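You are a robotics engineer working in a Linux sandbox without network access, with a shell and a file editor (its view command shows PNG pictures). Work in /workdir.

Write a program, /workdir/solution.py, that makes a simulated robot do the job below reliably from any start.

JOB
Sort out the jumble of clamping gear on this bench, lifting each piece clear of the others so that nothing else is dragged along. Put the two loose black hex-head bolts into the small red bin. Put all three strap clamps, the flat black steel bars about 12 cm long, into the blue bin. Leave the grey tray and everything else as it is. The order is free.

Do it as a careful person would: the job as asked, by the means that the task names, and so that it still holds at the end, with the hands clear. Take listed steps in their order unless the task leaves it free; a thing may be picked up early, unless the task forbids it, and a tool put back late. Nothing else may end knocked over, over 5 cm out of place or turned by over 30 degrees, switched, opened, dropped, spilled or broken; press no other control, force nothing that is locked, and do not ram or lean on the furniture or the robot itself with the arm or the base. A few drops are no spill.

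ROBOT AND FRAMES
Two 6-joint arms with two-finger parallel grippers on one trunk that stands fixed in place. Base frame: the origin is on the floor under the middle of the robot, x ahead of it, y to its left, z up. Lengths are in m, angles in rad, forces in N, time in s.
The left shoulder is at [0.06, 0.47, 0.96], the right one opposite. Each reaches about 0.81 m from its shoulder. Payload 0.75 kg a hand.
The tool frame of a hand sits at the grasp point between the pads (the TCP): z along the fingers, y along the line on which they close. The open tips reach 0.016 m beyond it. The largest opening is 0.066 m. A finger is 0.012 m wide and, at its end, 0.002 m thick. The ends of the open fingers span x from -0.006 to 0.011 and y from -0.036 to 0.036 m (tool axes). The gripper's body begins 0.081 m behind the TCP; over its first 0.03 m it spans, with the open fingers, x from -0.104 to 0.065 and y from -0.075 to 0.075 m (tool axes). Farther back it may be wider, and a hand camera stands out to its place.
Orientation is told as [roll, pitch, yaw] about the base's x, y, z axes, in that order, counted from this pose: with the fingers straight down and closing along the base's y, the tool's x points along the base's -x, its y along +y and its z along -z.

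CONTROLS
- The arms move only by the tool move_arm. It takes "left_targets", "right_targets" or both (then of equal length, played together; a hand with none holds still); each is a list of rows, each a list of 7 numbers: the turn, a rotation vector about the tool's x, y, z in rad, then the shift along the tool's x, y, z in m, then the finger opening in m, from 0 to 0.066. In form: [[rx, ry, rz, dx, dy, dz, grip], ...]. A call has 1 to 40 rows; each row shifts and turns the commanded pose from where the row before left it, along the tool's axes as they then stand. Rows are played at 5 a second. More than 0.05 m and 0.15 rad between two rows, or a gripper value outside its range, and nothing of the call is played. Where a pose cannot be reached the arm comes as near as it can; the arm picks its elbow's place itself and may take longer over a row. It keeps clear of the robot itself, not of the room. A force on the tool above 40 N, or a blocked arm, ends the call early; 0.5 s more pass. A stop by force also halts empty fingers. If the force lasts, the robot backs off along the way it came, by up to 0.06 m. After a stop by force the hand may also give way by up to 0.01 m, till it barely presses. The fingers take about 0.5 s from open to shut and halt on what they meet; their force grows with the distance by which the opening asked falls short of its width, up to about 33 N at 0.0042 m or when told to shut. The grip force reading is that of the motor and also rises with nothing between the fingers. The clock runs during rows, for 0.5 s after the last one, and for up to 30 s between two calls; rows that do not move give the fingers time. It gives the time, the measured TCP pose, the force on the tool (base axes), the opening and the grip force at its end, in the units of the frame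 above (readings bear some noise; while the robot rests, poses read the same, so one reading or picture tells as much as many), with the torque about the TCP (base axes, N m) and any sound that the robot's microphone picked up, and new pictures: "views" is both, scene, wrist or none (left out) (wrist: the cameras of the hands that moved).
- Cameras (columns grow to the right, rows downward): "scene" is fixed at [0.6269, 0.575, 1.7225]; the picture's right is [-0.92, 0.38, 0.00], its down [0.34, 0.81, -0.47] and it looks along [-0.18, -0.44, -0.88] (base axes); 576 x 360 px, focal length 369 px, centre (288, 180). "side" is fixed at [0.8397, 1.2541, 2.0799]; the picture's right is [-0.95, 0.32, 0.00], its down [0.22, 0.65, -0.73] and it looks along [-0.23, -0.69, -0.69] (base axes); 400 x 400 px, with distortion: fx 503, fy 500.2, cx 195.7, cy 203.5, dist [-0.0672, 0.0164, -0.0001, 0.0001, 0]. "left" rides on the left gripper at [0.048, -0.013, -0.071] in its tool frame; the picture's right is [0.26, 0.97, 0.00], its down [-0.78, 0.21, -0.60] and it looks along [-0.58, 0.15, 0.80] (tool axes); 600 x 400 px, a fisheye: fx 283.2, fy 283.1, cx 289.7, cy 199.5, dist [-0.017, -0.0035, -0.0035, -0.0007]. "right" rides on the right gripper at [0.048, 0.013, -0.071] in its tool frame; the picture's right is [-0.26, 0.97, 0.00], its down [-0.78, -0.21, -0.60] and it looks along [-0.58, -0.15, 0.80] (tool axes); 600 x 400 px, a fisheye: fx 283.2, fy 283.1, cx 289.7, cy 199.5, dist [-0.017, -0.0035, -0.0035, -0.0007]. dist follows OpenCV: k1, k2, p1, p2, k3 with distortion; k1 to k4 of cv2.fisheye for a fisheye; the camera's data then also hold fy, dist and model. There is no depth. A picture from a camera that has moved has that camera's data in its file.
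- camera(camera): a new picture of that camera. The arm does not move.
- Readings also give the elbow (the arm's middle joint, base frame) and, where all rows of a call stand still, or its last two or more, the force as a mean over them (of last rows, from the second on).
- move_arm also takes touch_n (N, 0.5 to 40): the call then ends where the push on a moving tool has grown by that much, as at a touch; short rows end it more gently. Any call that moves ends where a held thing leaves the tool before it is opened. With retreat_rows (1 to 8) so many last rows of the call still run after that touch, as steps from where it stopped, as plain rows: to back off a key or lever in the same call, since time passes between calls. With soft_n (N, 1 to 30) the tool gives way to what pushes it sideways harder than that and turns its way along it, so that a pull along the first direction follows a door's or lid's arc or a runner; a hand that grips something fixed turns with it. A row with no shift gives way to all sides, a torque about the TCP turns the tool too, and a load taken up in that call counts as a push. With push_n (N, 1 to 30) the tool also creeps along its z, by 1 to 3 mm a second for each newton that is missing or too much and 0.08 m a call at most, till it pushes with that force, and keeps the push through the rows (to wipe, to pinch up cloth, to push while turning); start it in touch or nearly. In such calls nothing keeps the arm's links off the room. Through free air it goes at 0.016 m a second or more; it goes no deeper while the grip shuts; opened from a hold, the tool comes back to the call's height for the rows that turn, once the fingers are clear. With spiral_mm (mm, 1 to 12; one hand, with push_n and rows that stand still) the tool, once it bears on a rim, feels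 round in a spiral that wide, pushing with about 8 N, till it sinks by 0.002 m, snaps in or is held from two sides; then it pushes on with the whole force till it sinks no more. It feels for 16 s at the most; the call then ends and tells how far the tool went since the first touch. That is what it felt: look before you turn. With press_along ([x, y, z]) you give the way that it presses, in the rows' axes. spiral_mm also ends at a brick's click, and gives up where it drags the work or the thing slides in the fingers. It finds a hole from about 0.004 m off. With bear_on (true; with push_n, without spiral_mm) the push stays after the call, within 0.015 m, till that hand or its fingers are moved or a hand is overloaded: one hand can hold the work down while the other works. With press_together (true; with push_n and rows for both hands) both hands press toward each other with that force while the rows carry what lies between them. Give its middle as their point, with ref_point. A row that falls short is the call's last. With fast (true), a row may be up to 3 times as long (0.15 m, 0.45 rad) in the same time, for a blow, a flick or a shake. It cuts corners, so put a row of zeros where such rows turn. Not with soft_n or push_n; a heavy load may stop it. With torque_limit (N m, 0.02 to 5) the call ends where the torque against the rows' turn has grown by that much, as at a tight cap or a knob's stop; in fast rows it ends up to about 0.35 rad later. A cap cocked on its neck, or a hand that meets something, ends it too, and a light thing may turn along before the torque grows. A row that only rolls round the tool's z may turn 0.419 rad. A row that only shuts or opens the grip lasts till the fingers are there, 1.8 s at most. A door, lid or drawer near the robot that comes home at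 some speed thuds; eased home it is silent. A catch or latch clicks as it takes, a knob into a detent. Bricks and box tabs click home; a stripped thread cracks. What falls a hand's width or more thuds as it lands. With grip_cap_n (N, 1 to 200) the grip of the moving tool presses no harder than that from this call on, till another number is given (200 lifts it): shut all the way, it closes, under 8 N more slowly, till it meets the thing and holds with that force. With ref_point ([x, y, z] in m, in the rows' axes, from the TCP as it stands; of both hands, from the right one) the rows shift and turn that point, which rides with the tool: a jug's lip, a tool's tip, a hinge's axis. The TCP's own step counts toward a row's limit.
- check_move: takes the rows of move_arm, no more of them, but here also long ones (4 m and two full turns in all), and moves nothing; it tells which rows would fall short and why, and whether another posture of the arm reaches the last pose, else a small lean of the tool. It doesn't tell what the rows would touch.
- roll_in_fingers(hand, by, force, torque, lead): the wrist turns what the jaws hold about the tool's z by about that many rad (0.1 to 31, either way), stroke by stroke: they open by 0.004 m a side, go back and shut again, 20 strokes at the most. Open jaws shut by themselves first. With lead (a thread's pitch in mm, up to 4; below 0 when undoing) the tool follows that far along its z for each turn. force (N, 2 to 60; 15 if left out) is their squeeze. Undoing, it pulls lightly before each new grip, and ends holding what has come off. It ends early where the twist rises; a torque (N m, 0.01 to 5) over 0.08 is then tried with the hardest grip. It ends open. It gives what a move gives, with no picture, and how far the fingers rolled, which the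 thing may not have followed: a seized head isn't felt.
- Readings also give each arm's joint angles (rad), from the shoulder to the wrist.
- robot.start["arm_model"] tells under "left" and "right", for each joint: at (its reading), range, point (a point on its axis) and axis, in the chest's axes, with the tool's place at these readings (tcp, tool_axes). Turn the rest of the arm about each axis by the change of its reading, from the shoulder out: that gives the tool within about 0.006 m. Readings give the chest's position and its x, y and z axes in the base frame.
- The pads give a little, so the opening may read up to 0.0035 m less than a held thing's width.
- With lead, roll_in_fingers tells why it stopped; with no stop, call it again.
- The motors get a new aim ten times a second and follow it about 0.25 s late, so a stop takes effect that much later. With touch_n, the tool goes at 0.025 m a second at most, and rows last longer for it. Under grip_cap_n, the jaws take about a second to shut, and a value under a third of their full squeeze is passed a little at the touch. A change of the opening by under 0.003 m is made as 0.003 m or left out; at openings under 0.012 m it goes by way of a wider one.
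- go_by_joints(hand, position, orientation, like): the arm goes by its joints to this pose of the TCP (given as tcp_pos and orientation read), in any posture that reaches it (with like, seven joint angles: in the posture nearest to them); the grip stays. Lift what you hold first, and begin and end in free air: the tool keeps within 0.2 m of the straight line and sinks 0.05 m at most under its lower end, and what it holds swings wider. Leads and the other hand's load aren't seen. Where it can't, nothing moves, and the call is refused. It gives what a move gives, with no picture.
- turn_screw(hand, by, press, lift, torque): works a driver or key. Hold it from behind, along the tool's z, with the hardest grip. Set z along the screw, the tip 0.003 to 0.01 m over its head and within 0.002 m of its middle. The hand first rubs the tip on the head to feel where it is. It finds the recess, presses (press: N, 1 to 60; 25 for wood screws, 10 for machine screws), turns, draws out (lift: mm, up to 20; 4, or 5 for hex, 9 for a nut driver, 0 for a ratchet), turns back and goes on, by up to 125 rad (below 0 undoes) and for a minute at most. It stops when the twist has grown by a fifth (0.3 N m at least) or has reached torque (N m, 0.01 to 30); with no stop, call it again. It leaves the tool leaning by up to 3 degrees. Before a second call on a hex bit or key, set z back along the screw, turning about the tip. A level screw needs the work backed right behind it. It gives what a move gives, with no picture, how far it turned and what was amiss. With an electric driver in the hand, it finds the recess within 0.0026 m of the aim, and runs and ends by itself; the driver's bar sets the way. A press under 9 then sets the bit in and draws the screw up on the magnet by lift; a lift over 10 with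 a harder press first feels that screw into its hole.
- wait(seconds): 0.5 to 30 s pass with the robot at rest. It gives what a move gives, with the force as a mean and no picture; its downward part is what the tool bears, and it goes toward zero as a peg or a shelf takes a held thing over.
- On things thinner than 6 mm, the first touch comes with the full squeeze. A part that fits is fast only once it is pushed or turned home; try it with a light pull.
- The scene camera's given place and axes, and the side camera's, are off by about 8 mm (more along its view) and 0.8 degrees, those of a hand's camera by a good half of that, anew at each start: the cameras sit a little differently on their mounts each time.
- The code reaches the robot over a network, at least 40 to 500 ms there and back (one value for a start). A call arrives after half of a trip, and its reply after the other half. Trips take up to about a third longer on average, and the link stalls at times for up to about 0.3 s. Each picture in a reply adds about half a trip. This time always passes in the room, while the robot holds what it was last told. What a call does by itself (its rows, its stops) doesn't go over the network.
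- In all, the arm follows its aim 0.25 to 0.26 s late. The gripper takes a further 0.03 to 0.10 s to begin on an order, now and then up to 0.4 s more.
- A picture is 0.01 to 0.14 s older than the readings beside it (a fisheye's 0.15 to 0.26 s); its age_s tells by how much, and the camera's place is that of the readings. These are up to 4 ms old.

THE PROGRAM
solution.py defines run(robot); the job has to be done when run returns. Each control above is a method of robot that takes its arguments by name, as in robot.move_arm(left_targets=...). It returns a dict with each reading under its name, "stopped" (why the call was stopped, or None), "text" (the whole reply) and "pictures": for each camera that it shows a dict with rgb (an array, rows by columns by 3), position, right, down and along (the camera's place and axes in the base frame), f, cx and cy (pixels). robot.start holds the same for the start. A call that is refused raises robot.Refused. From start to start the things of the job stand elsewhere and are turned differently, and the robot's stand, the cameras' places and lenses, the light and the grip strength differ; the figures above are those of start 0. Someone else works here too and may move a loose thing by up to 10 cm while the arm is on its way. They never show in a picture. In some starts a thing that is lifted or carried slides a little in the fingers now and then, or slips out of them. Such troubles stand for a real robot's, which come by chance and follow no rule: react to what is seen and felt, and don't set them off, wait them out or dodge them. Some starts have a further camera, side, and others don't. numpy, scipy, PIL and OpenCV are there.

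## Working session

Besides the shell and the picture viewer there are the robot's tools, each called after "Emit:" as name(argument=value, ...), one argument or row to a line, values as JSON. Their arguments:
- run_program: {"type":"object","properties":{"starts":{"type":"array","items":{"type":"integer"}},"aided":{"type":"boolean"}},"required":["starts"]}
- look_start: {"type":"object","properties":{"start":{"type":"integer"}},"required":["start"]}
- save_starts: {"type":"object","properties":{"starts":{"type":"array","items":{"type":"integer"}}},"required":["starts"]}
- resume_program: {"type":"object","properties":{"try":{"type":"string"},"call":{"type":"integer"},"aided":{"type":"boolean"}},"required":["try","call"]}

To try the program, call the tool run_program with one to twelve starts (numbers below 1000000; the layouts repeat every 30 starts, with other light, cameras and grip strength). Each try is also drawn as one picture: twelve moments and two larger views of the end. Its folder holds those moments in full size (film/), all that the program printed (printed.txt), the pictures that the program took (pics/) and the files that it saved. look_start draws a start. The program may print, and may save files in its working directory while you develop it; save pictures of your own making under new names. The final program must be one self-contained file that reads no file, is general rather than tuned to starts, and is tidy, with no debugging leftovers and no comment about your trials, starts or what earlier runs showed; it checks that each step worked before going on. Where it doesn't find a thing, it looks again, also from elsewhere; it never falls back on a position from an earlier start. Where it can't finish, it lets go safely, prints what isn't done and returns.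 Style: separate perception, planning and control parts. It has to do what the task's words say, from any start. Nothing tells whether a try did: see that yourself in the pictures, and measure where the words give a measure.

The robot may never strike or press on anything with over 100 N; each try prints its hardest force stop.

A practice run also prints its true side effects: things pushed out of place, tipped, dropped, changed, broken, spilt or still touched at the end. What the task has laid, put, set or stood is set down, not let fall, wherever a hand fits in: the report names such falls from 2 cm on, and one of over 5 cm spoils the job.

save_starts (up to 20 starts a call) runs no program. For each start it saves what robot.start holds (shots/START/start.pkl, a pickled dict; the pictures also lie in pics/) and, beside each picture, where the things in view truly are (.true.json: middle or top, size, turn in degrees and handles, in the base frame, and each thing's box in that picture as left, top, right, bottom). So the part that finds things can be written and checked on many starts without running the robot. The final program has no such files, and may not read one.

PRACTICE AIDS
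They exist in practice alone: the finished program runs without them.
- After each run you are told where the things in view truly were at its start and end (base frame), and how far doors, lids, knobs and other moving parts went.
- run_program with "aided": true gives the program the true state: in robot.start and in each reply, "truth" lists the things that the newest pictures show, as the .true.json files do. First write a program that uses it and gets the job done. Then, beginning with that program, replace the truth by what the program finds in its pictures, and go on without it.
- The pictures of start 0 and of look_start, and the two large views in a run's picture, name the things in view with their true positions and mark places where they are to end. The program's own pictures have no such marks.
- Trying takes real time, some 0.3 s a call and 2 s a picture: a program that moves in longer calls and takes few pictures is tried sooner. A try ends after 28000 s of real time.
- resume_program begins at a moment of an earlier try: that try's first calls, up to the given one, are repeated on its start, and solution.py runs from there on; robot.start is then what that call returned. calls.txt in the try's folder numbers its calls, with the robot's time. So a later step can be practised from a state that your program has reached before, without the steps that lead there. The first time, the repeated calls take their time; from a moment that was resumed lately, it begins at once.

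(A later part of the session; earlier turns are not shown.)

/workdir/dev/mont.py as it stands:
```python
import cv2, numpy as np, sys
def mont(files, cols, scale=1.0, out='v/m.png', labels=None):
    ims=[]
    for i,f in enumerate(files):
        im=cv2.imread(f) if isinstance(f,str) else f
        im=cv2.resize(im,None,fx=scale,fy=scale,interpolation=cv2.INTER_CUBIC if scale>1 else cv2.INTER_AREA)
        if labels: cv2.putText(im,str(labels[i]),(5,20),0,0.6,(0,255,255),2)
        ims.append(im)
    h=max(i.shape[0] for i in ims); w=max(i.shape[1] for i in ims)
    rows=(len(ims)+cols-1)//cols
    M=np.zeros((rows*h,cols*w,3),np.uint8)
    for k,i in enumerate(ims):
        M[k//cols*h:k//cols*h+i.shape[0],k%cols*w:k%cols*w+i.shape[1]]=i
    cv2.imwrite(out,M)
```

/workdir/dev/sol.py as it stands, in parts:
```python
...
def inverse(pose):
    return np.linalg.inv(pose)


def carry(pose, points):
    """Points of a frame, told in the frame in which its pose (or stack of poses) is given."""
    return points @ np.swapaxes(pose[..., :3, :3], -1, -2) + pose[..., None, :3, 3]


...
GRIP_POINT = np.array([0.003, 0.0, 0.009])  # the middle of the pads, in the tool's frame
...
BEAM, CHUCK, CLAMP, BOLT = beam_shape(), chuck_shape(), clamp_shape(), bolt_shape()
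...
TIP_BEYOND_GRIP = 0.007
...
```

View /tmp/m.png

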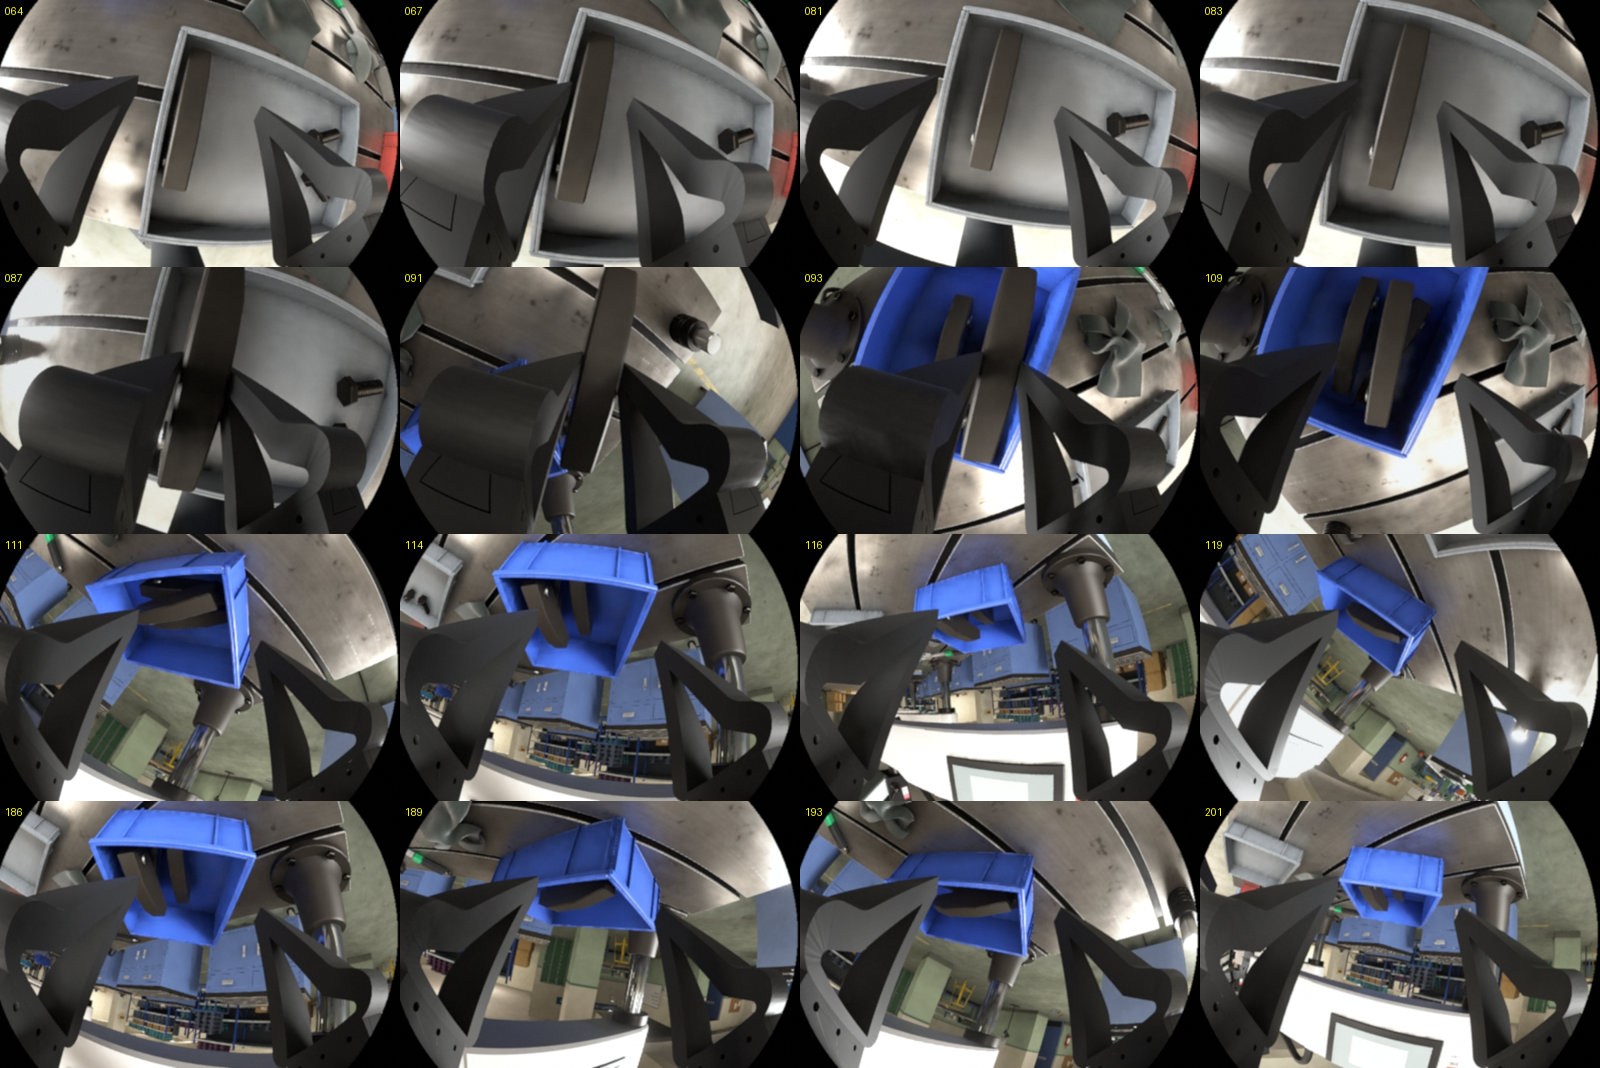

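```bash
cd /workdir; cat dev/z21.py; echo ------; cat dev/w8.py; echo ------; cat dev/exp17.py; echo -----; cat dev/f3.sh; echo ----; grep -n "def find_in_fingers" -A42 src/35_search.py; cat dev/build.sh
```

```text
"""z21.py run lastpic: the real Job with kinematic moves, fed with a clean run's pictures; states with a load -> z21.pkl"""
from y6 import *
import sol
name,last=sys.argv[1],int(sys.argv[2]); D='/workdir/runs/%s/pics/'%name
def pic(f): p=json.load(open(D+f+'.json')); p['rgb']=np.array(Image.open(D+f+'.png').convert('RGB')); return p
class R:
    class Refused(Exception): pass
    start=dict(start(int(name.split('start')[1])%30))
R.start['pictures']={c:pic('000_'+c) for c in ('scene','side','left','right') if os.path.exists(D+'000_%s.png'%c)}
NOM={s:inverse(read_pose(start(0),s))@View(start(0)['pictures'][s]).pose for s in ('left','right')}
for s in NOM:
    p=View(R.start['pictures'][s]).pose@inverse(NOM[s]); R.start[s+'_tcp_pos']=p[:3,3]; R.start[s+'_orientation']=Rotation.from_matrix(p[:3,:3]@FINGERS_DOWN).as_euler('xyz')
job=Job(R()); sc=job.scene; fs=[f[:-4] for f in sorted(os.listdir(D)) if f.endswith('png') and f[:3]!='000']; S=[]; cur=['']
class Done(BaseException): pass
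def mk(w):
    h=w.hand; tk=w.take
    def follow(path,pace=BRISK,may_touch=False):
        if h.load and may_touch and lowest(h.arm.tool_pose(path[-1])@h.load.pose,h.load.shape.corners)<BENCH_TOP+.002: return .005*UP
        h.joints=np.array(path[-1]); h.reading=h.motors.tool_pose(h.joints)
        if not h.load and h.opening>0: h.width=h.opening
        return np.zeros(3)
    def grip(o): h.opening=o; h.width=o or w.gw-.0003
    def picture():
        f=cur[0]=fs.pop(0)
        if int(f[:3])>last: raise Done
        p=pic(f); r=View(p).pose@inverse(NOM[h.side]); g=gap_between(r,h.reading); print(f,'off %d mm %.2f'%(1e3*g[0],g[1]),'WRONG SIDE'*(f[4:]!=h.side),flush=True)
        h.reading=r; h.joints=h.motors.joints(r); return p
    def take(p,g): w.gw=g.width; print('  take',where(p.pose)); tk(p,g)
    h.follow,h.grip,h.picture,w.take=follow,grip,picture,take
for w in job.workers: mk(w)
PC=sol.plan_carry
def pc(arm,q,load,*a,**k):
    r=PC(arm,q,load,*a,**k)
    if job.active.hand.load:
        print('  carry',k.get('duck'),I(load.pose[:3,3]),r and '%.1f %s'%(r.cost,where(arm.tool_pose(r.way_down[-1])@load.pose)),'| bin',where(sc.blue_bin.pose),'beam',where(sc.beam.pose),[where(t.pose) for t in sc.presumed() if t.shape is CLAMP],flush=True)
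        S.append(dict(pic=cur[0],side=job.active.hand.side,offset=arm.offset,joints=q,load=load.pose,lie=load.lie,things=[(t.name,t.pose) for t in sc.presumed()]))
    return r
sol.plan_carry=pc
try: job.run()
except Done: pass
pickle.dump(S,open('z21.pkl','wb'))
------
from y6 import *
import sol,time
def scene_of(n):
    st=start(n); T=true_things(json.load(open(f'/workdir/shots/{n}/pics/000_scene.true.json'))['things']) if 0 else None
    return st
def world(n,tray,blue,red):
    st=start(n); arms={s:ArmModel(st,s) for s in ('left','right')}
    mk=lambda name,sh,x,y,a:Thing(name,sh,make_pose((x,y,BENCH_TOP),about(2,np.radians(a))))
    t=mk('tray',TRAY,*tray,90); b=mk('blue bin',BLUE_BIN,blue[0],blue[1],blue[2]+90); r=mk('red bin',RED_BIN,red[0],red[1],red[2]+90)
    beam=Thing('beam',BEAM,make_pose(t.pose[:3,3]+[.385,.39,0],turn([0,0,np.arctan2(-.487,-.276)]))@make_pose([.6,0,0]))
    obs=[t,b,r,beam]+[Thing('beam',sh,beam.pose@p) for sh,p in BESIDE_BEAM]
    return arms,t,b,obs
def clamp(x,y,a,lie=0,z=0): return Thing('strap clamp',CLAMP,make_pose((x,y,BENCH_TOP+z),about(2,np.radians(a)))@CLAMP.lies[lie])
if __name__=='__main__':
    arms,t,b,obs=world(8,(.505,-.06),(.707,.224,80),(.46,-.416,176))
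    obs+=[clamp(.686,.193,170),clamp(.691,.264,0)]
    for lie in (1,2):
        c=clamp(.656,-.052,84,lie)
        for s,arm in arms.items():
            G=list(itertools.islice(grasp_options(arm,c,obs),4))
            print(lie,s,[('%.1f'%g.cost,(c.pose@g.pose)[2,:2].round(2).tolist(),arm.joints(c.pose@g.pose)[:3].round(2).tolist()) for g in G])
            for goal in (Goal(b),Goal(t,taker=arms['left'])):
                g=plan_grasp(arm,plan_park(arm,obs),c,goal,obs,[]); print('    ',goal.container.name,g and g.cost)
    arms,t,b,obs=world(5,(.305,.04),(.598,.275,-86),(.348,-.196,114))
    obs+=[clamp(.622,.273,113),clamp(.586,.268,107)]
    for lie in (1,2):
        c=clamp(.529,.279,277,lie); arm=arms['left']; t0=time.time()
        G=list(itertools.islice(grasp_options(arm,c,obs),4))
        print(lie,[('%.1f'%g.cost,(c.pose@g.pose)[2,:2].round(2).tolist(),I(g.opening)) for g in G])
        g=plan_grasp(arm,plan_park(arm,obs),c,Goal(b),obs,[]); print('    ',g and g.cost,time.time()-t0)
------
def run(robot):
    """the Job, begun in the middle of a resumed try; the pieces' places are hinted"""
    st=dict(pickle.load(open('/workdir/shots/3/start.pkl','rb'))); st['pictures']={}
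    for c in ('scene','side','right','left'):
        r=robot.camera(camera=c); st['pictures'][c]=r['pictures'][c]
    r=robot.wait(seconds=.5); assert 'left_tcp_pos' in r and 'right_tcp_pos' in r
    st.update({k:v for k,v in r.items() if k.startswith(('left','right'))})
    class R:
        start=st; Refused=robot.Refused; camera=staticmethod(robot.camera); move_arm=staticmethod(robot.move_arm)
    job=Job(Tap(R())); JOB.append(job); sc=job.scene; h=job.workers[0].hand
    h.heading[[UPPER,ELBOW]]=-1; h.aim=h.joints-h.lag(h.joints)
    g=h.grip
    def grip(o): g(o); P('    grip',round(o,4),h.width,I(h.pose[:3,3]))
    h.grip=grip
    for c,p in zip(sc.clamps,[(.71,.2,.8),(.75,.22,.8),(.524,.05,.8)]): c.last_seen=make_pose(p)
    und=job.undone; job.undone=lambda:[p for p in und() if p.shape.heavy]; job.searches.update({b:9 for b in sc.bolts}); job.workers[1].parked=True
    try: job.run()
    except Exception: P(traceback.format_exc())
    finally: pickle.dump((LOG,CALLS),open('log.pkl','wb'))
-----
#!/bin/bash
# f3.sh mode starts... : harness on two cores
cd /workdir; dev/build.sh dev/sol.py; cd dev; export OMP_NUM_THREADS=1; m=$1; shift
echo "$@" | xargs -n1 -P2 python3 fake.py $m 2>&1 | sort -n -s -k1,1
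----
191:def find_in_fingers(view, shape, pose, down):
192-    """Where a held piece has slid or swung to. All is given in the tool's frame."""
193-    down, sideways = unit(down * (1, 0, 1)), (0, 1, 0)
194-
195-    def unlikeliness(poses):
196-        ways = carry(poses, shape.ends) - carry(pose, shape.ends)
197-        return 4 * np.linalg.norm(ways, axis=-1).mean(-1) + 20 * (-ways.mean(-2) @ down).clip(0)
198-
199-    *slides, swings = combinations(np.linspace(0, 0.018, 10), np.linspace(-0.006, 0.006, 5),
200-                                   (-0.001, 0, 0.001), np.linspace(-0.5, 0.5, 17))
201-    pivots = GRIP_POINT + np.transpose(slides) @ [down, np.cross(down, sideways), sideways]
202-    poses = make_pose(pivots, about(1, swings)) @ make_pose(-GRIP_POINT) @ pose
203-    scores = Search([view], shape, pose[:3, 3], []).outline_scores(poses, 0.001, 260)[0]
204-    guesses = [pose, *poses[np.argsort(unlikeliness(poses) - scores)[:40:5]]]
205-    spread = (0.003, 0.001, 0.003, 0.02, 0.04, 0.02)
206-    fits = [fit_pose([view], shape, guess, spread, reaches=(4, 2, 1.5)) for guess in guesses]
207-    supports = [support([Outline(view, shape, fit).match(1.5)], 0.3) for fit in fits]
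208-    return fits[np.argmax(supports - unlikeliness(np.array(fits)))]
#!/bin/bash
# build.sh OUT [extra files]
cd /workdir; out=$1; shift
python3 - "$out" "$@" <<'P'
import sys,glob
parts=[open(f).read().strip('\n') for f in sorted(glob.glob('src/*.py'))+sys.argv[2:]]
open(sys.argv[1],'w').write('\n\n\n'.join(parts)+'\n')
P
```

```bash
cd /workdir; cat src/64_route.py
```

```text
# --------------------------------------------------------------------------------------
# Planning: routes
# --------------------------------------------------------------------------------------

CARRY_HEIGHTS = BENCH_TOP + np.array([0.086, 0.098, 0.112])  # of the lowest point of hand and load
HEIGHT_COSTS = np.array([1.4, 0.4, 0.0])
CLUTTER_HEIGHT = BENCH_TOP + 0.08  # the other things on the bench stay below it
CEILING = BENCH_TOP + 0.4  # the tapping arm's bars run above it
REAR = 0.08  # the robot's own body stands behind it
BEST_SIGHT = unit(np.array([-0.32, 0.0, 0.95]))  # from a hand's camera, clear of the fingers
DRAWN_IN, PARKED = (0.42, 1.75), (0.42, 1.5)  # upper arm and elbow
TUCKED_IN = (0.3, 1.85, 0.0, 1.1, 1.5)  # all joints but the swivel
DETOUR = np.array([0.5, 0.4, 0.5, 0.8, 0.6, 1.5])  # how far each joint strays on a detour
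ROUTE_LEANS = np.linspace(-0.48, 0.48, 9)
HOPELESS = 15.0  # a plan of this cost is not tried
FINGER_EDGES = FINGER.corners[[(0, 3), (2, 4), (1, 5), (1, 6)], :]
FINGER_POINTS = np.vstack([np.linspace(*edge, 17) for edge in FINGER_EDGES]
                          + [FINGER.points[FINGER.points[:, 2] < -0.038][::2]])


def finger_points(side, offsets):
    return (FINGER_POINTS + np.multiply.outer(offsets, [[0.0, 1.0, 0.0]])) * (1, side, 1)


def hand_points(opening, load=None):
    """Points on the edges of the hand and of its load, in the tool's frame."""
    parts = [HAND.points, HAND.corners] + [finger_points(side, opening / 2) for side in (1, -1)]
    if load is not None:
        shape = load.shape
        spine = np.linspace(*shape.ends, 14)
        parts.append(carry(load.pose, np.vstack([shape.corners, shape.points[::2], spine])))
    return np.vstack(parts)


def crowding(points, obstacles):
    """A cost for each cloud of points: 0 in the open, 1 at a touch, steep beyond."""
    cost, flat = np.zeros(points.shape[:-2]), points.reshape(-1, 3)
    columns = np.ascontiguousarray(flat.T)
    for thing in obstacles:
        bulk, margin = thing.shape.bulk, thing.shape.margin
        corners = carry(thing.pose, bulk.corners).T
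        near = ((columns > corners.min(1, keepdims=True) - margin)
                & (columns < corners.max(1, keepdims=True) + margin)).all(0)
        gaps = np.full(len(flat), margin)
        gaps[near] = bulk.distance(carry(inverse(thing.pose), flat[near]), margin)
        gap = gaps.reshape(points.shape[:-1]).min(-1)
        cost += ((1 - gap / margin) ** 2 - 1500 * np.minimum(gap, 0)) * margin / 0.008
    return cost


def low_body_cost(poses):
    """A cost for tool poses that bring the hand's body down among the things on the bench."""
    return (np.maximum(CLUTTER_HEIGHT - lowest(poses, HAND.corners), 0) / 0.035) ** 2


def dense(corners, step=0.07):
    """A path of joint angles through corners, in small steps."""
    parts = [np.linspace(a, b, int(np.abs(b - a).max() / step) + 2)[1:]
             for a, b in zip(corners, corners[1:])]
    return np.vstack([corners[0]] + parts)


def plumb_path(arm, poses, heights, least_upper=-np.inf):
    """Joint angles at heights straight above tool poses."""
    above = shifted(poses[..., None, :, :], np.multiply.outer(heights, UP))
    return arm.with_upper_arm(arm.joints(above), least_upper)


def over(arm, pose, opening, obstacles):
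    """The postures straight above a pose, up to the travelling height or, if cramped, nearly so."""
    rise = CARRY_HEIGHTS[0] - lowest(pose, hand_points(opening))
    path = plumb_path(arm, pose, np.linspace(0, rise, 9))
    costs = crowding(arm.swept(path[6:], hand_points(FULL_OPENING)), obstacles) + (0.8, 0.4, 0)
    return path[:7 + costs.argmin()]


def least_upper_for(shape, joints):
    """The shoulder can hold and lower a heavy load at a distance, but it cannot raise it."""
    return joints[..., UPPER] if shape.heavy else -np.inf


def cheapest_track(costs):
    """A column for each row, beginning and ending by the middle one and never skipping any."""
    columns, middle = np.arange(costs.shape[1]), costs.shape[1] // 2
    totals, track = [1e9 * (columns != middle)], [middle]
    for row in np.minimum(costs, 1e6):
        totals.append(row + minimum_filter1d(totals[-1], 3))
    for total in totals[:0:-1]:
        track.append(np.where(abs(columns - track[-1]) < 2, total, np.inf).argmin())
    return track[:0:-1]


def raised_path(arm, corners, points, obstacles, leans, tiers):
    """The way through some postures, raised to one of the tiers above all that is on the bench.

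    Where that gives more room, the hand takes on one of the leans.
    """
    path = np.pad(dense(corners), ((len(leans) // 3,), (0,)), "edge")
    layers = np.tile(path[:, None, None], (1, len(leans), len(tiers), 1))
    layers = arm.leaning(layers, layers[..., UPPER], layers[..., ELBOW], leans[:, None])
    poses = arm.tool_pose(path)
    levels, places = lowest(poses, points), poses[:, :2, 3]
    gone, to_go = np.linalg.norm(places - places[[0, -1], None], axis=-1)
    ramps = np.maximum(0.024 - 0.5 * gone, tiers[0] - levels[-1] - 0.25 * to_go).clip(0)
    heights = np.maximum(tiers - np.outer(ramps, (1, 0, 0)), levels[:, None])
    for _ in range(3):
        layers = arm.raised(layers, heights[:, None] - lowest(arm.tool_pose(layers), points))
    costs = HEIGHT_COSTS + arm.strain(layers) + crowding(arm.swept(layers, points[::3]), obstacles)
    track = np.arange(len(path)), cheapest_track(costs.min(2) + 2.5 * np.abs(leans))
    path = layers[(*track, minimum_filter1d(costs[track].argmin(1), 3))]
    return dense(arm.stepped(dense([corners[0], *path, corners[-1]])))


def dips_in(levels):
    """How far each level lies under the travelling height, between higher ones before and after."""
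    before, after = np.maximum.accumulate(levels), np.maximum.accumulate(levels[::-1])[::-1]
    return np.minimum(np.minimum(before, after), CARRY_HEIGHTS[0]) - levels


def path_cost(arm, path, points, obstacles):
    """A cost for coming near things, straying, dipping and tilting; infinite beyond reach."""
    if arm.leeway(path).min() < min(arm.leeway(path[0]), 0) - 0.02:
        return np.inf
    swept = arm.swept(path, points)
    heights, backs = swept[:, :len(points), 2], swept[:, :len(points), 0].min(1)
    tops = heights.max(1)
    astray = np.maximum(tops - max(tops[0], CEILING), 3 * (min(backs[0], REAR) - backs))
    costs = crowding(swept, obstacles) + 40 * astray.clip(0)
    costs += (np.maximum(dips_in(heights.min(1)) - 0.008, 0) / 0.012) ** 2
    tilts = angle_of(-arm.tool_axes(path)[:, 2, 2])
    costs += 6 * np.maximum(tilts - max(tilts[0], tilts[-1], 0.8), 0) ** 2
    unavoidable = max(costs[0] - 3, 0)
    return costs.max() - unavoidable + 0.5 * costs.mean()


def swung_in(arm, start, goal):
    """Two postures just beyond the ends of a way, with the hand leaning toward the shoulder."""
    ends = np.array([start, goal])
    ends[:, SWIVEL] += 0.15 * np.sign(ends[:, SWIVEL] - ends[::-1, SWIVEL])
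    lean = np.pi + 0.2 - np.angle(arm.hand_in_plane(ends)) % (2 * np.pi)
    return arm.leaning(ends, *np.outer(start[1:3], (1, 1)), lean)


def plain_vias(arm, start, goal, heavy):
    """Pairs of postures to pass on a way: straight on, or swivelling at one reach."""
    vias = [np.linspace(start, goal, 4)[1:3]]
    for reach in [start[1:3], goal[1:3]] + ([] if heavy else [DRAWN_IN]):
        vias.append(np.array([np.r_[end[0], reach, end[3:]] for end in (start, goal)]))
    return vias + ([swung_in(arm, start, goal)] if heavy else [])


def plan_route(arm, start, goal, opening, obstacles, load=None, detours=0, duck=0.0):
    """The cost and path of the best way between two postures. If it is tight, detours are tried.

    duck is how much lower than usual the hand travels.
    """
    points, heavy = hand_points(opening, load), load and load.shape.heavy
    plain = plain_vias(arm, start, goal, heavy)
    best_cost, best_path, best_vias = np.inf, None, plain[0]
    random = np.random.default_rng(0)
    for rank in range(len(plain) + detours):
        is_plain = rank < len(plain)
        handicap = 0.15 * rank if is_plain else 9.0 if load else 0.8
        if best_cost < handicap + 0.15:
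            break
        if is_plain:
            vias = plain[rank]
        else:
            parent = best_vias if rank % 3 else plain[random.integers(len(plain))]
            vias = parent + random.normal(size=(2, 6)) * DETOUR * random.random(6) ** 2
            if heavy:
                vias[:, UPPER] = np.sort(vias[:, UPPER]).clip(start[UPPER], goal[UPPER])
        corners = [start, *vias, goal]
        winding = (np.abs(np.diff(corners, axis=0)).sum(0) - np.abs(goal - start)).sum()
        for leans in (np.zeros(1), ROUTE_LEANS):
            path = raised_path(arm, corners, points, obstacles, leans, CARRY_HEIGHTS - duck)
            cost = path_cost(arm, path, points, obstacles) + 0.1 * winding + handicap
            if cost < best_cost:
                best_cost, best_path, best_vias = cost, path, vias
            if best_cost < 2 or not is_plain:
                break
    return best_cost, best_path


def plan_unfold(arm, now, obstacles):
    """The way for an arm that is folded back: round to where its elbow has most room, and up."""
    def cost(path):
        tightness = crowding(arm.swept(path, hand_points(FULL_OPENING)), obstacles).max()
        return tightness + np.ptp(path[:, SWIVEL])

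    swivels = np.sign(arm.shoulder[1]) * np.linspace(-0.6, 1.2, 7)  # from inward to outward
    return min((dense([now, np.r_[swivel, now[1:]], np.r_[swivel, TUCKED_IN],
                       np.r_[swivels[0], TUCKED_IN]]) for swivel in swivels), key=cost)


def plan_park(arm, obstacles):
    """A posture near the shoulder with room all round."""
    swivels = -np.sign(arm.shoulder[1]) * np.array([0.15, -0.15, 0.3, 0.45])
    postures = arm.with_wrist(swivels, *np.outer(PARKED, np.ones(4)), FINGERS_DOWN)
    swept, room = arm.swept(postures, hand_points(FULL_OPENING)), np.full(4, 0.06)
    for thing in obstacles:
        gaps = thing.shape.bulk.distance(carry(inverse(thing.pose), swept), 0.06)
        room = np.minimum(room, gaps.min(1))
    return postures[room.argmax()]


def plan_look(arm, now, camera, spots, obstacles, earlier):
    """A posture from which the camera sees most of the spots anew, or None."""
    centre = spots.mean(0)
    bearing = np.arctan2(*(centre - arm.shoulder)[1::-1])
    swing, pitch, spin, distance = combinations(
        (-0.5, 0, 0.5), (0, 0.25, 0.5, 0.75), (-0.8, -0.4, 0, 0.4, 0.8), (0.19, 0.24, 0.3, 0.4))
    axes = about(2, bearing + swing) @ about(1, -pitch) @ about(2, spin) @ FINGERS_DOWN
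    ahead = camera.mount[:3, 3] + distance[:, None] * BEST_SIGHT
    poses = make_pose(centre, axes) @ make_pose(-ahead)
    joints, points, eyes = arm.joints(poses), hand_points(FULL_OPENING), poses @ camera.mount
    shown = camera.view.shows(camera.view.pixels(carry(inverse(eyes), spots))).mean(1)
    costs = (arm.strain(joints) + 3 * crowding(arm.swept(joints, points[::3]), obstacles)
             + 5 * (1 - shown + distance) + 2 * pitch ** 2 + 0.05 * np.abs(joints - now).sum(-1))
    for eye in earlier:
        costs += 3 * np.exp(-((eyes[:, :3, 3] - eye) ** 2).sum(1) / 0.08 ** 2)
    heights = carry(poses, points)[..., 2]
    costs[(heights.min(1) < CARRY_HEIGHTS[1]) | (heights.max(1) > CEILING)] = np.inf
    costs[joints[:, ELBOW] < 0.6] = np.inf
    for i in np.argsort(costs)[:6]:
        if (costs[i] < HOPELESS
                and plan_route(arm, now, joints[i], FULL_OPENING, obstacles)[0] < HOPELESS / 4):
            return joints[i]
    return None
```

```bash
cd /workdir/dev; export OMP_NUM_THREADS=1; grep -l "seqs.pkl" *.py; ls -la seqs.pkl; python3 - <<'P'
import pickle
S=pickle.load(open('seqs.pkl','rb'))
print(type(S),len(S)); s=S[0]; print(type(s))
if isinstance(s,dict): print({k:(type(v),getattr(v,'shape',None)) for k,v in s.items()})
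else:
    for x in s: print(type(x), getattr(x,'shape',None), (x if isinstance(x,(str,int,float)) else ''), (len(x) if isinstance(x,(list,tuple)) else ''))
P
cat w1.py | head -50; cat fake.py
```

```text
w6.py
w7.py
-rw-r--r-- 1 agent agent 287705354 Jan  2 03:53 seqs.pkl
<class 'list'> 126
<class 'tuple'>
<class 'str'> None 020_start104 
<class 'list'> None  3
from y6 import *
import sol
from PIL import ImageDraw
D='/workdir/runs/072_start308/pics/'
def pic(f): p=json.load(open(D+f+'.json')); p['rgb']=np.array(Image.open(D+f+'.png').convert('RGB')); return p
NOM=inverse(read_pose(start(0),'left'))@View(start(0)['pictures']['left']).pose
p0=pic('000_left'); r0=View(p0).pose@inverse(NOM); cam=HandCamera('left',p0,r0,.0659)
W=Image.new('RGB',(1800,800))
for k,f in enumerate(['017','022','026','050','053','055']):
    p=pic(f+'_left'); r=View(p).pose@inverse(NOM)
    cam.view=View(p); cam.hide(finger_shape(.0198),np.eye(4)); v=cam.view; v.pose=cam.mount
    waist=CLAMP.waist.mean(0)
    best=[]
    for flip in (0,np.pi):
        st,dp,sw=combinations(np.linspace(-.045,.045,31),np.linspace(-.012,.03,15),np.linspace(-1.2,1.2,49))
        base=make_pose(axes=about(0,np.pi)@about(2,flip))@make_pose(-waist)
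        poses=make_pose(GRIP_POINT)@make_pose(axes=about(1,sw))@make_pose(np.c_[st,0*st,dp])@base
        sc=Search([v],CLAMP,poses[0][:3,3],[]).outline_scores(poses,.001,260)[0]
        for i in np.argsort(-sc)[:24:4]:
            fit=fit_pose([v],CLAMP,poses[i],(0.003,0.001,0.003,0.02,0.04,0.02),reaches=(4,2,1.5))
            s=support([Outline(v,CLAMP,fit).match(1.5)],.3)
            g=(inverse(fit)@np.r_[GRIP_POINT,1])[:3]-waist
            best.append((s,flip,fit,g,(r@fit)[2,0]))
    best.sort(key=lambda b:-b[0])
    print(f,'tool',I(r[:3,3]),r[2,:3].round(2))
    for b in best[:4]: print('   %.2f flip %.0f grip point in clamp'%b[:2],I(b[3]),'slant %.2f'%b[4],'origin',I(b[2][:3,3]), 'world',I((r@b[2])[:3,3]))
    im=Image.fromarray(draw(v,[Thing('c',CLAMP,best[0][2])],1)[...,::-1])
    W.paste(im,(600*(k%3),400*(k//3)))
W.save('/tmp/m.png')
"""kinematic harness: real Job logic + planners, perfect perception. usage: fake.py mode starts..."""
from tools import *
import sol,time,io,contextlib
PC=sol.plan_carry
LOOK=lambda job,w,rng,info:None
def sliding(job,w,rng,info):
    h=w.hand
    if h.load and h.load.shape.heavy:
        w.arm.offset=w.arm.offset+np.r_[rng.normal(size=3)*.0012,0,0,0]-np.r_[w.arm.offset[:3]*.15,0,0,0]
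        moved=np.abs(info.get('q',0)-h.joints).max()>.05; info['q']=h.joints
        if moved and rng.random()<.5 and h.load.pose[2,3]<.026:
            h.load.pose=shifted(h.load.pose,-.005*h.pose[2,:3]); info['slides']=info.get('slides',0)+1; info['change']='slides %d'%info['slides']
def flat(job,w,rng,info):
    sc=job.scene; left=[c for c in sc.clamps if not lies_in(c,sc.blue_bin)]
    if len(left)==1 and not w.hand.load and 'flat' not in info and left[0].pose is not None:
        info['flat']=1; c=left[0]
        for _ in range(500):
            u=rng.random(); p=(1-u)*c.pose[:3,3]+u*sc.blue_bin.pose[:3,3]+np.r_[rng.normal(size=2)*.02,0]; yaw=rng.uniform(0,6.3)
            p=make_pose((*p[:2],BENCH_TOP),about(2,yaw))@CLAMP.lies[rng.integers(1,3)]
            if not lies_in(Thing('',CLAMP,p),sc.blue_bin) and all(a.shape.distance(carry(inverse(a.pose)@shifted(p,.004*UP),CLAMP.points),.01).min()>.002 for a in sc.known(c)): break
        c.pose=p; info['change']='flat %s %s %d'%('tray' if lies_in(c,sc.tray) else 'bench',I((p-sc.tray.pose)[:2,3]),np.degrees(yaw))
class R:
    class Refused(Exception): pass
def simulate(s,change=None,verbose=False):
    r=R(); r.start=start(s%30 if s>69 else s); job=Job(r); sc=job.scene; A=true_things(truth(s%30)); info=dict(beam=1,q3=9,picks=0,bin=1,piece=1,lean=0,tilt=0,cost=[]); 
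    rng=np.random.default_rng(s+1000)
    if change: info['change']=change(A,np.random.default_rng(s))
    def ff():
        for t in sc.fixtures+sc.pieces:
            a=next(a for a in A if a.shape is t.shape); A.remove(a); t.pose=a.pose
    sc.find_fixtures=ff
    for w in job.workers:
        def mk(w):
            h=w.hand
            def follow(path,pace=BRISK,may_touch=False):
                if h.load and may_touch and lowest(h.arm.tool_pose(path[-1])@h.load.pose,h.load.shape.corners)<BENCH_TOP+.002: return .005*UP
                p=dense(h.paced(path,pace)); h.joints=p[-1]; h.reading=h.motors.tool_pose(p[-1])
                if not h.load and h.opening>0: h.width=h.opening
                P=h.arm.swept(p,hand_points(h.width,h.load)); g=lambda t:t.shape.bulk.distance(carry(inverse(t.pose),P),.05).min(-1)
                b=np.min([BEAM.distance(carry(inverse(shifted(B,np.r_[d,0])),P),.05).min(-1) for d in [(0,0)] for B in (sc.beam.pose,sc.beam.pose@SECOND_BEAM)],0)
                if b.min()<b[0]-.001: info[h.side]=min(info.get(h.side,1),b.min())
                info['chuck']=min(info.get('chuck',1),*[CHUCK.distance(carry(inverse(sc.beam.pose@c),P),.05).min() for _,c in BESIDE_BEAM[1:]])
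                info['q3']=min(info['q3'],p[:,2].min()); info['bin']=min(info['bin'],g(sc.blue_bin).min(),g(sc.red_bin).min())
                for t in sc.pieces:
                    if lies_in(t,job.targets[t]) and h.load: info['piece']=min(info['piece'],g(t).min())
                if h.load: info['lean']=max(info['lean'],np.arccos((h.arm.tool_pose(p)@h.load.pose@inverse(h.load.lie))[:,2,2].min().clip(-1,1)))
                lv=lowest(h.arm.tool_pose(p),hand_points(h.width,h.load)); dip=np.minimum(np.minimum(np.maximum.accumulate(lv),np.maximum.accumulate(lv[::-1])[::-1]),CARRY_HEIGHTS[0])-lv
                if dip.max()>.008: info.setdefault('dips',[]).append('%s%d@%d'%('L' if h.load else 'e',1e3*dip.max(),1e3*(lv[dip.argmax()]-BENCH_TOP)))
                if pace==BRISK: info['tray']=min(info.get('tray',1),g(sc.tray).min())
                if verbose: print('  ',h.side,len(p),I(h.pose[:3,3]),I(p[-1]),I(b.min()))
                return np.zeros(3)
            def grip(o): h.opening=o; h.width=o or w.gw
            h.follow,h.grip=follow,grip; w.look=lambda:LOOK(job,w,rng,info); w.check_on=lambda p:None; tk=w.take; lg=w.let_go
            def take(p,g):
                if verbose: print('take',I(p.pose[:3,3]),(p.pose@g.pose)[2,:2],I([g.opening,g.depth]))
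                w.gw=g.width; info['picks']+=1; info['cost'].append(round(float(g.cost),1)); tk(p,g)
            def let_go(): info['tilt']=max(info['tilt'],np.arccos((h.pose@h.load.pose@inverse(h.load.lie))[2,2].clip(-1,1))); lg()
            w.take,w.let_go=take,let_go
            if change: w.camera.pose=nudged(w.camera.pose,np.random.default_rng(s).normal(size=6)*spread_of(.003,.04))
        mk(w)
    def pc(*a,**k):
        r=PC(*a,**k)
        if job.active.hand.load and (not info['cost'] or not isinstance(info['cost'][-1],str)): info['cost'].append('%.0f'%r[0] if r else '-')
        if job.active.hand.load and r is None and a[4].container.shape is not TRAY and k.get('duck')>.008:
            info['none']=info.get('none',0)+1; arm,q,load=a[:3]
            pickle.dump(dict(side=job.active.hand.side,layout=s%30,offset=arm.offset,joints=q,load=load.pose,lie=load.lie,width=a[3],things=[(t.name,t.pose) for t in sc.known()]),open('/workdir/dev/none/%d_%d.pkl'%(s,info['none']),'wb'))
        return r
    sol.plan_carry=pc
    o=io.StringIO(); t0=time.time()
    with contextlib.redirect_stdout(sys.stdout if verbose else o): job.run()
    print(s,'tray',I(info['tray']),info.get('dips',''),'chuck',I(info['chuck']),'beam %d,%d q3 %.2f bin %d pc %d lean %.2f tilt %.2f'%(1e3*info.get('left',.05),1e3*info.get('right',.05),info['q3'],1e3*info['bin'],1e3*info['piece'],info['lean'],info['tilt']),''.join('>'+c if isinstance(c,str) else ' %.0f'%c for c in info['cost']),info.get('change',''),'%.0fs'%(time.time()-t0),*sorted({l[:42] for l in o.getvalue().splitlines()}),flush=True)
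    return job
def mover(shapes):
    def f(A,rng):
        tray=next(a for a in A if a.shape is TRAY); t=rng.choice([a for a in A if a.shape in shapes])
        for _ in range(200):
            d=np.r_[ring(rng.uniform(.03,.1),1,rng.uniform(0,6.3))[0],0]; p=shifted(t.pose,d); c=carry(p,t.shape.corners)-tray.pose[:3,3]
            if c[:,0].min()<-.103 or abs(c[:,1]).max()>.45: continue
            if all(a.shape.distance(carry(inverse(a.pose)@shifted(p,.004*UP),t.shape.points),.01).min()>.002 for a in A if a is not t): break
        else: return 'none'
        t.pose=p; return t.name[:9]+str(I(d[:2]))
    return f
def jitter(A,rng):
    for a in A: a.pose=nudged(a.pose,rng.normal(size=6)*np.array([.003,.003,0,0,0,.012])*(0 if a.shape in (CLAMP,BOLT,TRAY) else 1))
    return ''
def wall(dirs):
    def f(A,rng):
        tray=next(a for a in A if a.shape is TRAY); blue=next(a for a in A if a.shape is BLUE_BIN)
        for k,c in enumerate(a for a in A if a.shape is CLAMP): c.pose=blue.pose@make_pose((0,.04*(k-1),0))@CLAMP.lies[0]
        d=dirs[rng.integers(len(dirs))]; b=max((a for a in A if a.shape is BOLT),key=lambda a:a.pose[0,3]*d[0])
        yaw=np.pi/2*(d[1]==0 or (d[0]!=0 and rng.integers(2)))+np.pi*rng.integers(2)+rng.uniform(-.25,.25)
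        if rng.random()<.25: yaw=rng.uniform(0,6.3)
        p=make_pose(tray.pose[:3,3]+[rng.uniform(-.03,.03),rng.uniform(-.08,0),0],about(2,yaw))@BOLT.lies[0]; slack=rng.choice([.001,-.003,-.008])
        for ax in (0,1):
            v=np.eye(3)[ax]*d[ax]*.0005
            while d[ax] and (np.abs(carry(inverse(tray.pose)@shifted(p,v),BOLT.corners)[:,:2])<TRAY.half-WALL+slack).all(): p=shifted(p,v)
        b.pose=p; o=next(a for a in A if a.shape is BOLT and a is not b)
        if np.linalg.norm(o.pose[:3,3]-p[:3,3])<.06: o.pose=shifted(o.pose,(0,.09,0))
        return '%s %d'%(I((p-tray.pose)[:2,3]),np.degrees(yaw))
    return f
if __name__=='__main__':
    LOOK={'slide':sliding,'flat':flat}.get(sys.argv[1],LOOK)
    ch={'n':None,'slide':jitter,'flat':jitter,'j':jitter,'bin':mover([BLUE_BIN]),'red':mover([RED_BIN]),'piece':mover([CLAMP,BOLT]),'far':wall([(1,0),(1,0),(1,-1)]),'wall':wall([(-1,0),(0,-1),(-1,-1)])}[sys.argv[1]]
    for s in map(int,sys.argv[2:]): simulate(s,ch)
```

```bash
cd /workdir/dev; cat w7.py; echo ----; cat w6.py; echo ---; cat y6.py; ls /workdir/runs | wc -l
```

```text
from tools import *
import sol,inspect
S=[s for n,s in pickle.load(open('seqs.pkl','rb')) if n[:3]!='069'][::2]
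src=inspect.getsource(sol.find_in_fingers)
if sys.argv[1]=='new': src=src.replace('np.linspace(0, 0.018, 10)','np.linspace(-0.006, 0.018, 13)').replace('[:40:5]','[:40:5]')
exec(src,sol.__dict__); F=sol.find_in_fingers
def fview(x):
    v=View(x['pic']); v.clear=v.lens_area&~v.cover(finger_shape(x['width']).solids,inverse(x['mount']),4); v.pose=x['mount']; return v
P=[(0,0,0),(0,0,-.006),(.005,0,-.004),(-.005,0,-.004)]; E={p:[] for p in P}; Z={p:[] for p in P}
for s in S:
    s=s[:3]; V=[fview(x) for x in s]
    for p in P:
        pose=s[0]['load0']@make_pose(p)
        for x,v in zip(s,V): pose=F(v,CLAMP,pose,-x['pose'][2,:3])
        E[p].append((inverse(x['load'])@pose)[:3,3]*1e3)
        if x['truth'] is not None and 'foot_top_z' in x['truth']: Z[p].append(1e3*(lowest(x['pose']@pose,CLAMP.corners)-x['truth']['foot_top_z'][0]))
for p in P:
    e=np.array(E[p]); print(sys.argv[1],p,'along',np.percentile(e[:,0],[0,5,50,95,100]).round(),'>7mm: %d'%(abs(e[:,0])>7).sum(),'up',np.percentile(e[:,2],[0,5,50,95,100]).round(),'foot vs truth',np.percentile(Z[p],[0,5,50,95,100]).round(),flush=True)
----
"""held clamp sequences of all logs -> seqs.pkl"""
from tools import *
import os
S=[]
for f in sorted(glob.glob('/workdir/runs/*/log.pkl')):
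    name=f.split('/')[-2]
    if int(name[:3])<20 or name[:3] in('070','071'): continue
    try: L,C=pickle.load(open(f,'rb'))
    except Exception as e: print(name,e); continue
    seq=[]
    for e in L+[dict(load=None)]:
        new=e['load'] and 'clamp' in e['load'][0]
        if seq and not(new and np.allclose(e['load0'],seq[-1]['load'])): S.append((name,seq)); seq=[]
        if new:
            r=C[e['call']][2]; t=r.get('truth'); z=None
            if t:
                A=true_things(t); w=e['pose']@e['load'][1]
                c=[x for x in t if 'strap' in x['name']]
                if c: z=min(c,key=lambda x:np.linalg.norm(np.array(x['centre'])-w[:3,3]))
            seq.append(dict(pic=r['pictures'][e['side']],mount=e['mount'],width=e['width'],pose=e['pose'],load0=e['load0'],load=e['load'][1],truth=z))
pickle.dump(S,open('seqs.pkl','wb')); print(len(S),sum(len(s) for _,s in S),sum(x['truth'] is not None for _,s in S for x in s))
D=np.array([(inverse(s[0]['load0'])@s[-1]['load'])[:3,3] for _,s in S])*1e3
print(np.percentile(D,[0,2,10,50,90,98,100],axis=0).round().T)
for (n,s),d in zip(S,D):
    if abs(d[0])>8 or abs(d[1])>2: print(n,[I((inverse(s[0]['load0'])@x['load'])[:3,3]).tolist() for x in s])
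---
"""perception of a clean run's first looks, from its pics folder: y6.py run"""
from tools import *
import sol,json,os
from PIL import Image
def where(p): return '%s %d'%(I(p[:3,3]),np.degrees(np.arctan2(p[1,0],p[0,0])))+('' if p[2,2]>.99 else ' z%s'%p[2,:3].round(2))
def first_looks(name,n=2,verbose=False):
    D='/workdir/runs/%s/pics/'%name
    def pic(f): p=json.load(open(D+f+'.json')); p['rgb']=np.array(Image.open(D+f+'.png').convert('RGB')); return p
    class R:
        class Refused(Exception): pass
        start=dict(start(int(name.split('start')[1])%30))
    R.start['pictures']={c:pic('000_'+c) for c in ('scene','side','left','right') if os.path.exists(D+'000_%s.png'%c)}
    for s in ('left','right'):
        p=View(R.start['pictures'][s]).pose@inverse(inverse(read_pose(start(0),s))@View(start(0)['pictures'][s]).pose)
        R.start[s+'_tcp_pos']=p[:3,3]; R.start[s+'_orientation']=Rotation.from_matrix(p[:3,:3]@FINGERS_DOWN).as_euler('xyz')
    job=Job(R()); job.find_fixtures(); W={w.hand.side:w for w in job.workers}
    nom={s:inverse(w.hand.reading)@View(R.start['pictures'][s]).pose for s,w in W.items()}
    def look(f,width=.066):
        s=f[4:]; w=W[s]; h=w.hand; p=pic(f); h.reading=View(p).pose@inverse(nom[s]); h.width=width; h.picture=lambda:p; w.look(); del h.picture; return w
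    fs=[f[:-4] for f in sorted(os.listdir(D)) if f.endswith('png') and f[:3]!='000']
    for f in fs[:n]: w=look(f)
    return job,w,look,fs
if __name__=='__main__':
    job,w,look,fs=first_looks(sys.argv[1]); sc=job.scene
    _c=Search.candidates
    def cand(s,*a):
        f=_c(s,*a); print('   cand','; '.join('%.2f %s'%(a,where(p)) for a,p in f[:6])); return f
    Search.candidates=cand
    views=list(sc.recent)
    sc.find_pieces(w.camera,spots_in(sc.tray,BOLT.step),.5,False); print([t.pose is not None and where(t.pose) for t in sc.pieces])
    for f,wd in zip(fs[2:4],(.066,.044)): look(f,wd); views.append(w.camera.view); print(f,[t.pose is not None and where(t.pose)+' %.2f'%sc.support(t,w.camera.view) for t in sc.clamps])
    ims=[draw(v,sc.known(),1.5) for v in views]; cv2.imwrite('/workdir/v/a228.png',np.vstack([np.hstack(ims[:2]),np.hstack(ims[2:])]))
241
```

```bash
cd /workdir/dev; export OMP_NUM_THREADS=1; cat > v1.py <<'P'
from tools import *
S=pickle.load(open('seqs.pkl','rb'))
rows=[]
for n,s in S:
    p0=s[0]['load0']
    lie=max(CLAMP.lies,key=lambda l:l[2,:3]@(s[0]['pose']@p0)[2,:3])
    def depth(p):
        g=carry(lie@inverse(p),GRIP_POINT[None])[0]
        return carry(lie,CLAMP.waist)[:,2].max()-g[2]+TIP_BEYOND_GRIP
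    def swing(p): return (inverse(p0)@p)[2,0]
    d=[depth(p0)]+[depth(x['load']) for x in s]
    rows.append((n,np.round(np.array(d)*1e3),np.round([swing(x['load']) for x in s],2),s[0]['width']))
pickle.dump(rows,open('v1.pkl','wb'))
m=np.array([r[1][1:].min() for r in rows]); print(np.percentile(m,[0,2,5,10,25,50,75,100]))
for r in rows:
    if r[1][1:].min()<14 or r[1][0]-r[1][1:].min()>4: print(r[0],r[1].astype(int).tolist(),r[2].tolist(),round(r[3],3))
P
python3 v1.py; grep -l "slipped" /workdir/runs/*/printed.txt | wc -l; ls /workdir/runs/*/printed.txt | wc -l; grep  "slipped" /workdir/runs/0[4-7]*/printed.txt | cut -c15-
```

```text
[-3.    6.5  12.25 15.5  18.   20.   21.   26.  ]
020_start104 [22, 20, 15, 13] [-0.06, -0.06, -0.06] 0.02
021_start110 [20, 20, 20, 13] [0.01, 0.01, 0.07] 0.02
021_start113 [22, 21, 20, 15, 15, 9, 3, 2] [0.05, 0.05, 0.05, 0.05, 0.1, 0.56, 0.67] 0.02
026_start114 [21, 21, 16, 16] [-0.0, 0.01, 0.01] 0.02
026_start116 [22, 23, 23, 17, 17] [-0.0, -0.0, -0.05, -0.05] 0.02
026_start159 [11, 9, 9, 8] [0.06, 0.06, 0.07] 0.02
048_start232 [20, 18, 7, 5] [0.05, 0.04, 0.02] 0.02
059_start275 [21, 20, 16, 15, 12, 12] [0.01, -0.12, -0.04, -0.04, 0.01] 0.02
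059_start275 [21, 20, 18, 16, 16] [0.0, 0.02, -0.04, -0.03] 0.02
061_start20 [12, 13, 14, 12] [0.01, 0.01, 0.02] 0.037
069_start303 [15, -3] [0.01] 0.04
073_start308 [23, 19, 14, 13] [-0.01, -0.01, -0.02] 0.02
074_start308 [18, 17, 11, 11] [-0.01, -0.01, -0.01] 0.02
45
241
042_start230/printed.txt:Setback: the strap clamp slipped out
042_start231/printed.txt:Setback: the bolt slipped out
052_start244/printed.txt:Setback: the bolt slipped out
052_start244/printed.txt:Setback: the bolt slipped out
053_start251/printed.txt:Setback: the bolt slipped out
053_start254/printed.txt:Setback: the strap clamp slipped out
053_start254/printed.txt:Setback: the strap clamp slipped out
053_start254/printed.txt:Setback: the strap clamp slipped out
053_start255/printed.txt:Setback: the strap clamp slipped out
053_start255/printed.txt:Setback: the bolt slipped out
054_start262/printed.txt:Setback: the bolt slipped out
058_start275/printed.txt:Setback: the strap clamp slipped out
058_start275/printed.txt:Setback: the bolt slipped out
058_start279/printed.txt:Setback: the strap clamp slipped out
061_start29/printed.txt:Setback: the strap clamp slipped out
061_start29/printed.txt:    raise Setback(f"the {self.load.piece.name} slipped out")
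061_start29/printed.txt:<run_path>.Setback: the strap clamp slipped out
064_start294/printed.txt:Setback: the bolt slipped out
064_start295/printed.txt:Setback: the strap clamp slipped out
065_start302/printed.txt:Setback: the strap clamp slipped out
066_start303/printed.txt:Setback: the strap clamp slipped out
066_start303/printed.txt:Setback: the strap clamp slipped out
066_start304/printed.txt:Setback: the strap clamp slipped out
066_start304/printed.txt:Setback: the bolt slipped out
066_start307/printed.txt:Setback: the strap clamp slipped out
066_start323/printed.txt:Setback: the bolt slipped out
066_start329/printed.txt:Setback: the bolt slipped out
069_start303/printed.txt:Setback: the strap clamp slipped out
072_start308/printed.txt:Setback: the bolt slipped out
072_start308/printed.txt:Setback: the bolt slipped out
072_start310/printed.txt:Setback: the strap clamp slipped out
075_start315/printed.txt:Setback: the strap clamp slipped out
075_start338/printed.txt:Setback: the strap clamp slipped out
075_start338/printed.txt:Setback: the strap clamp slipped out
075_start395/printed.txt:Setback: the strap clamp slipped out
075_start395/printed.txt:Setback: the bolt slipped out
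076_start316/printed.txt:Setback: the strap clamp slipped out
```

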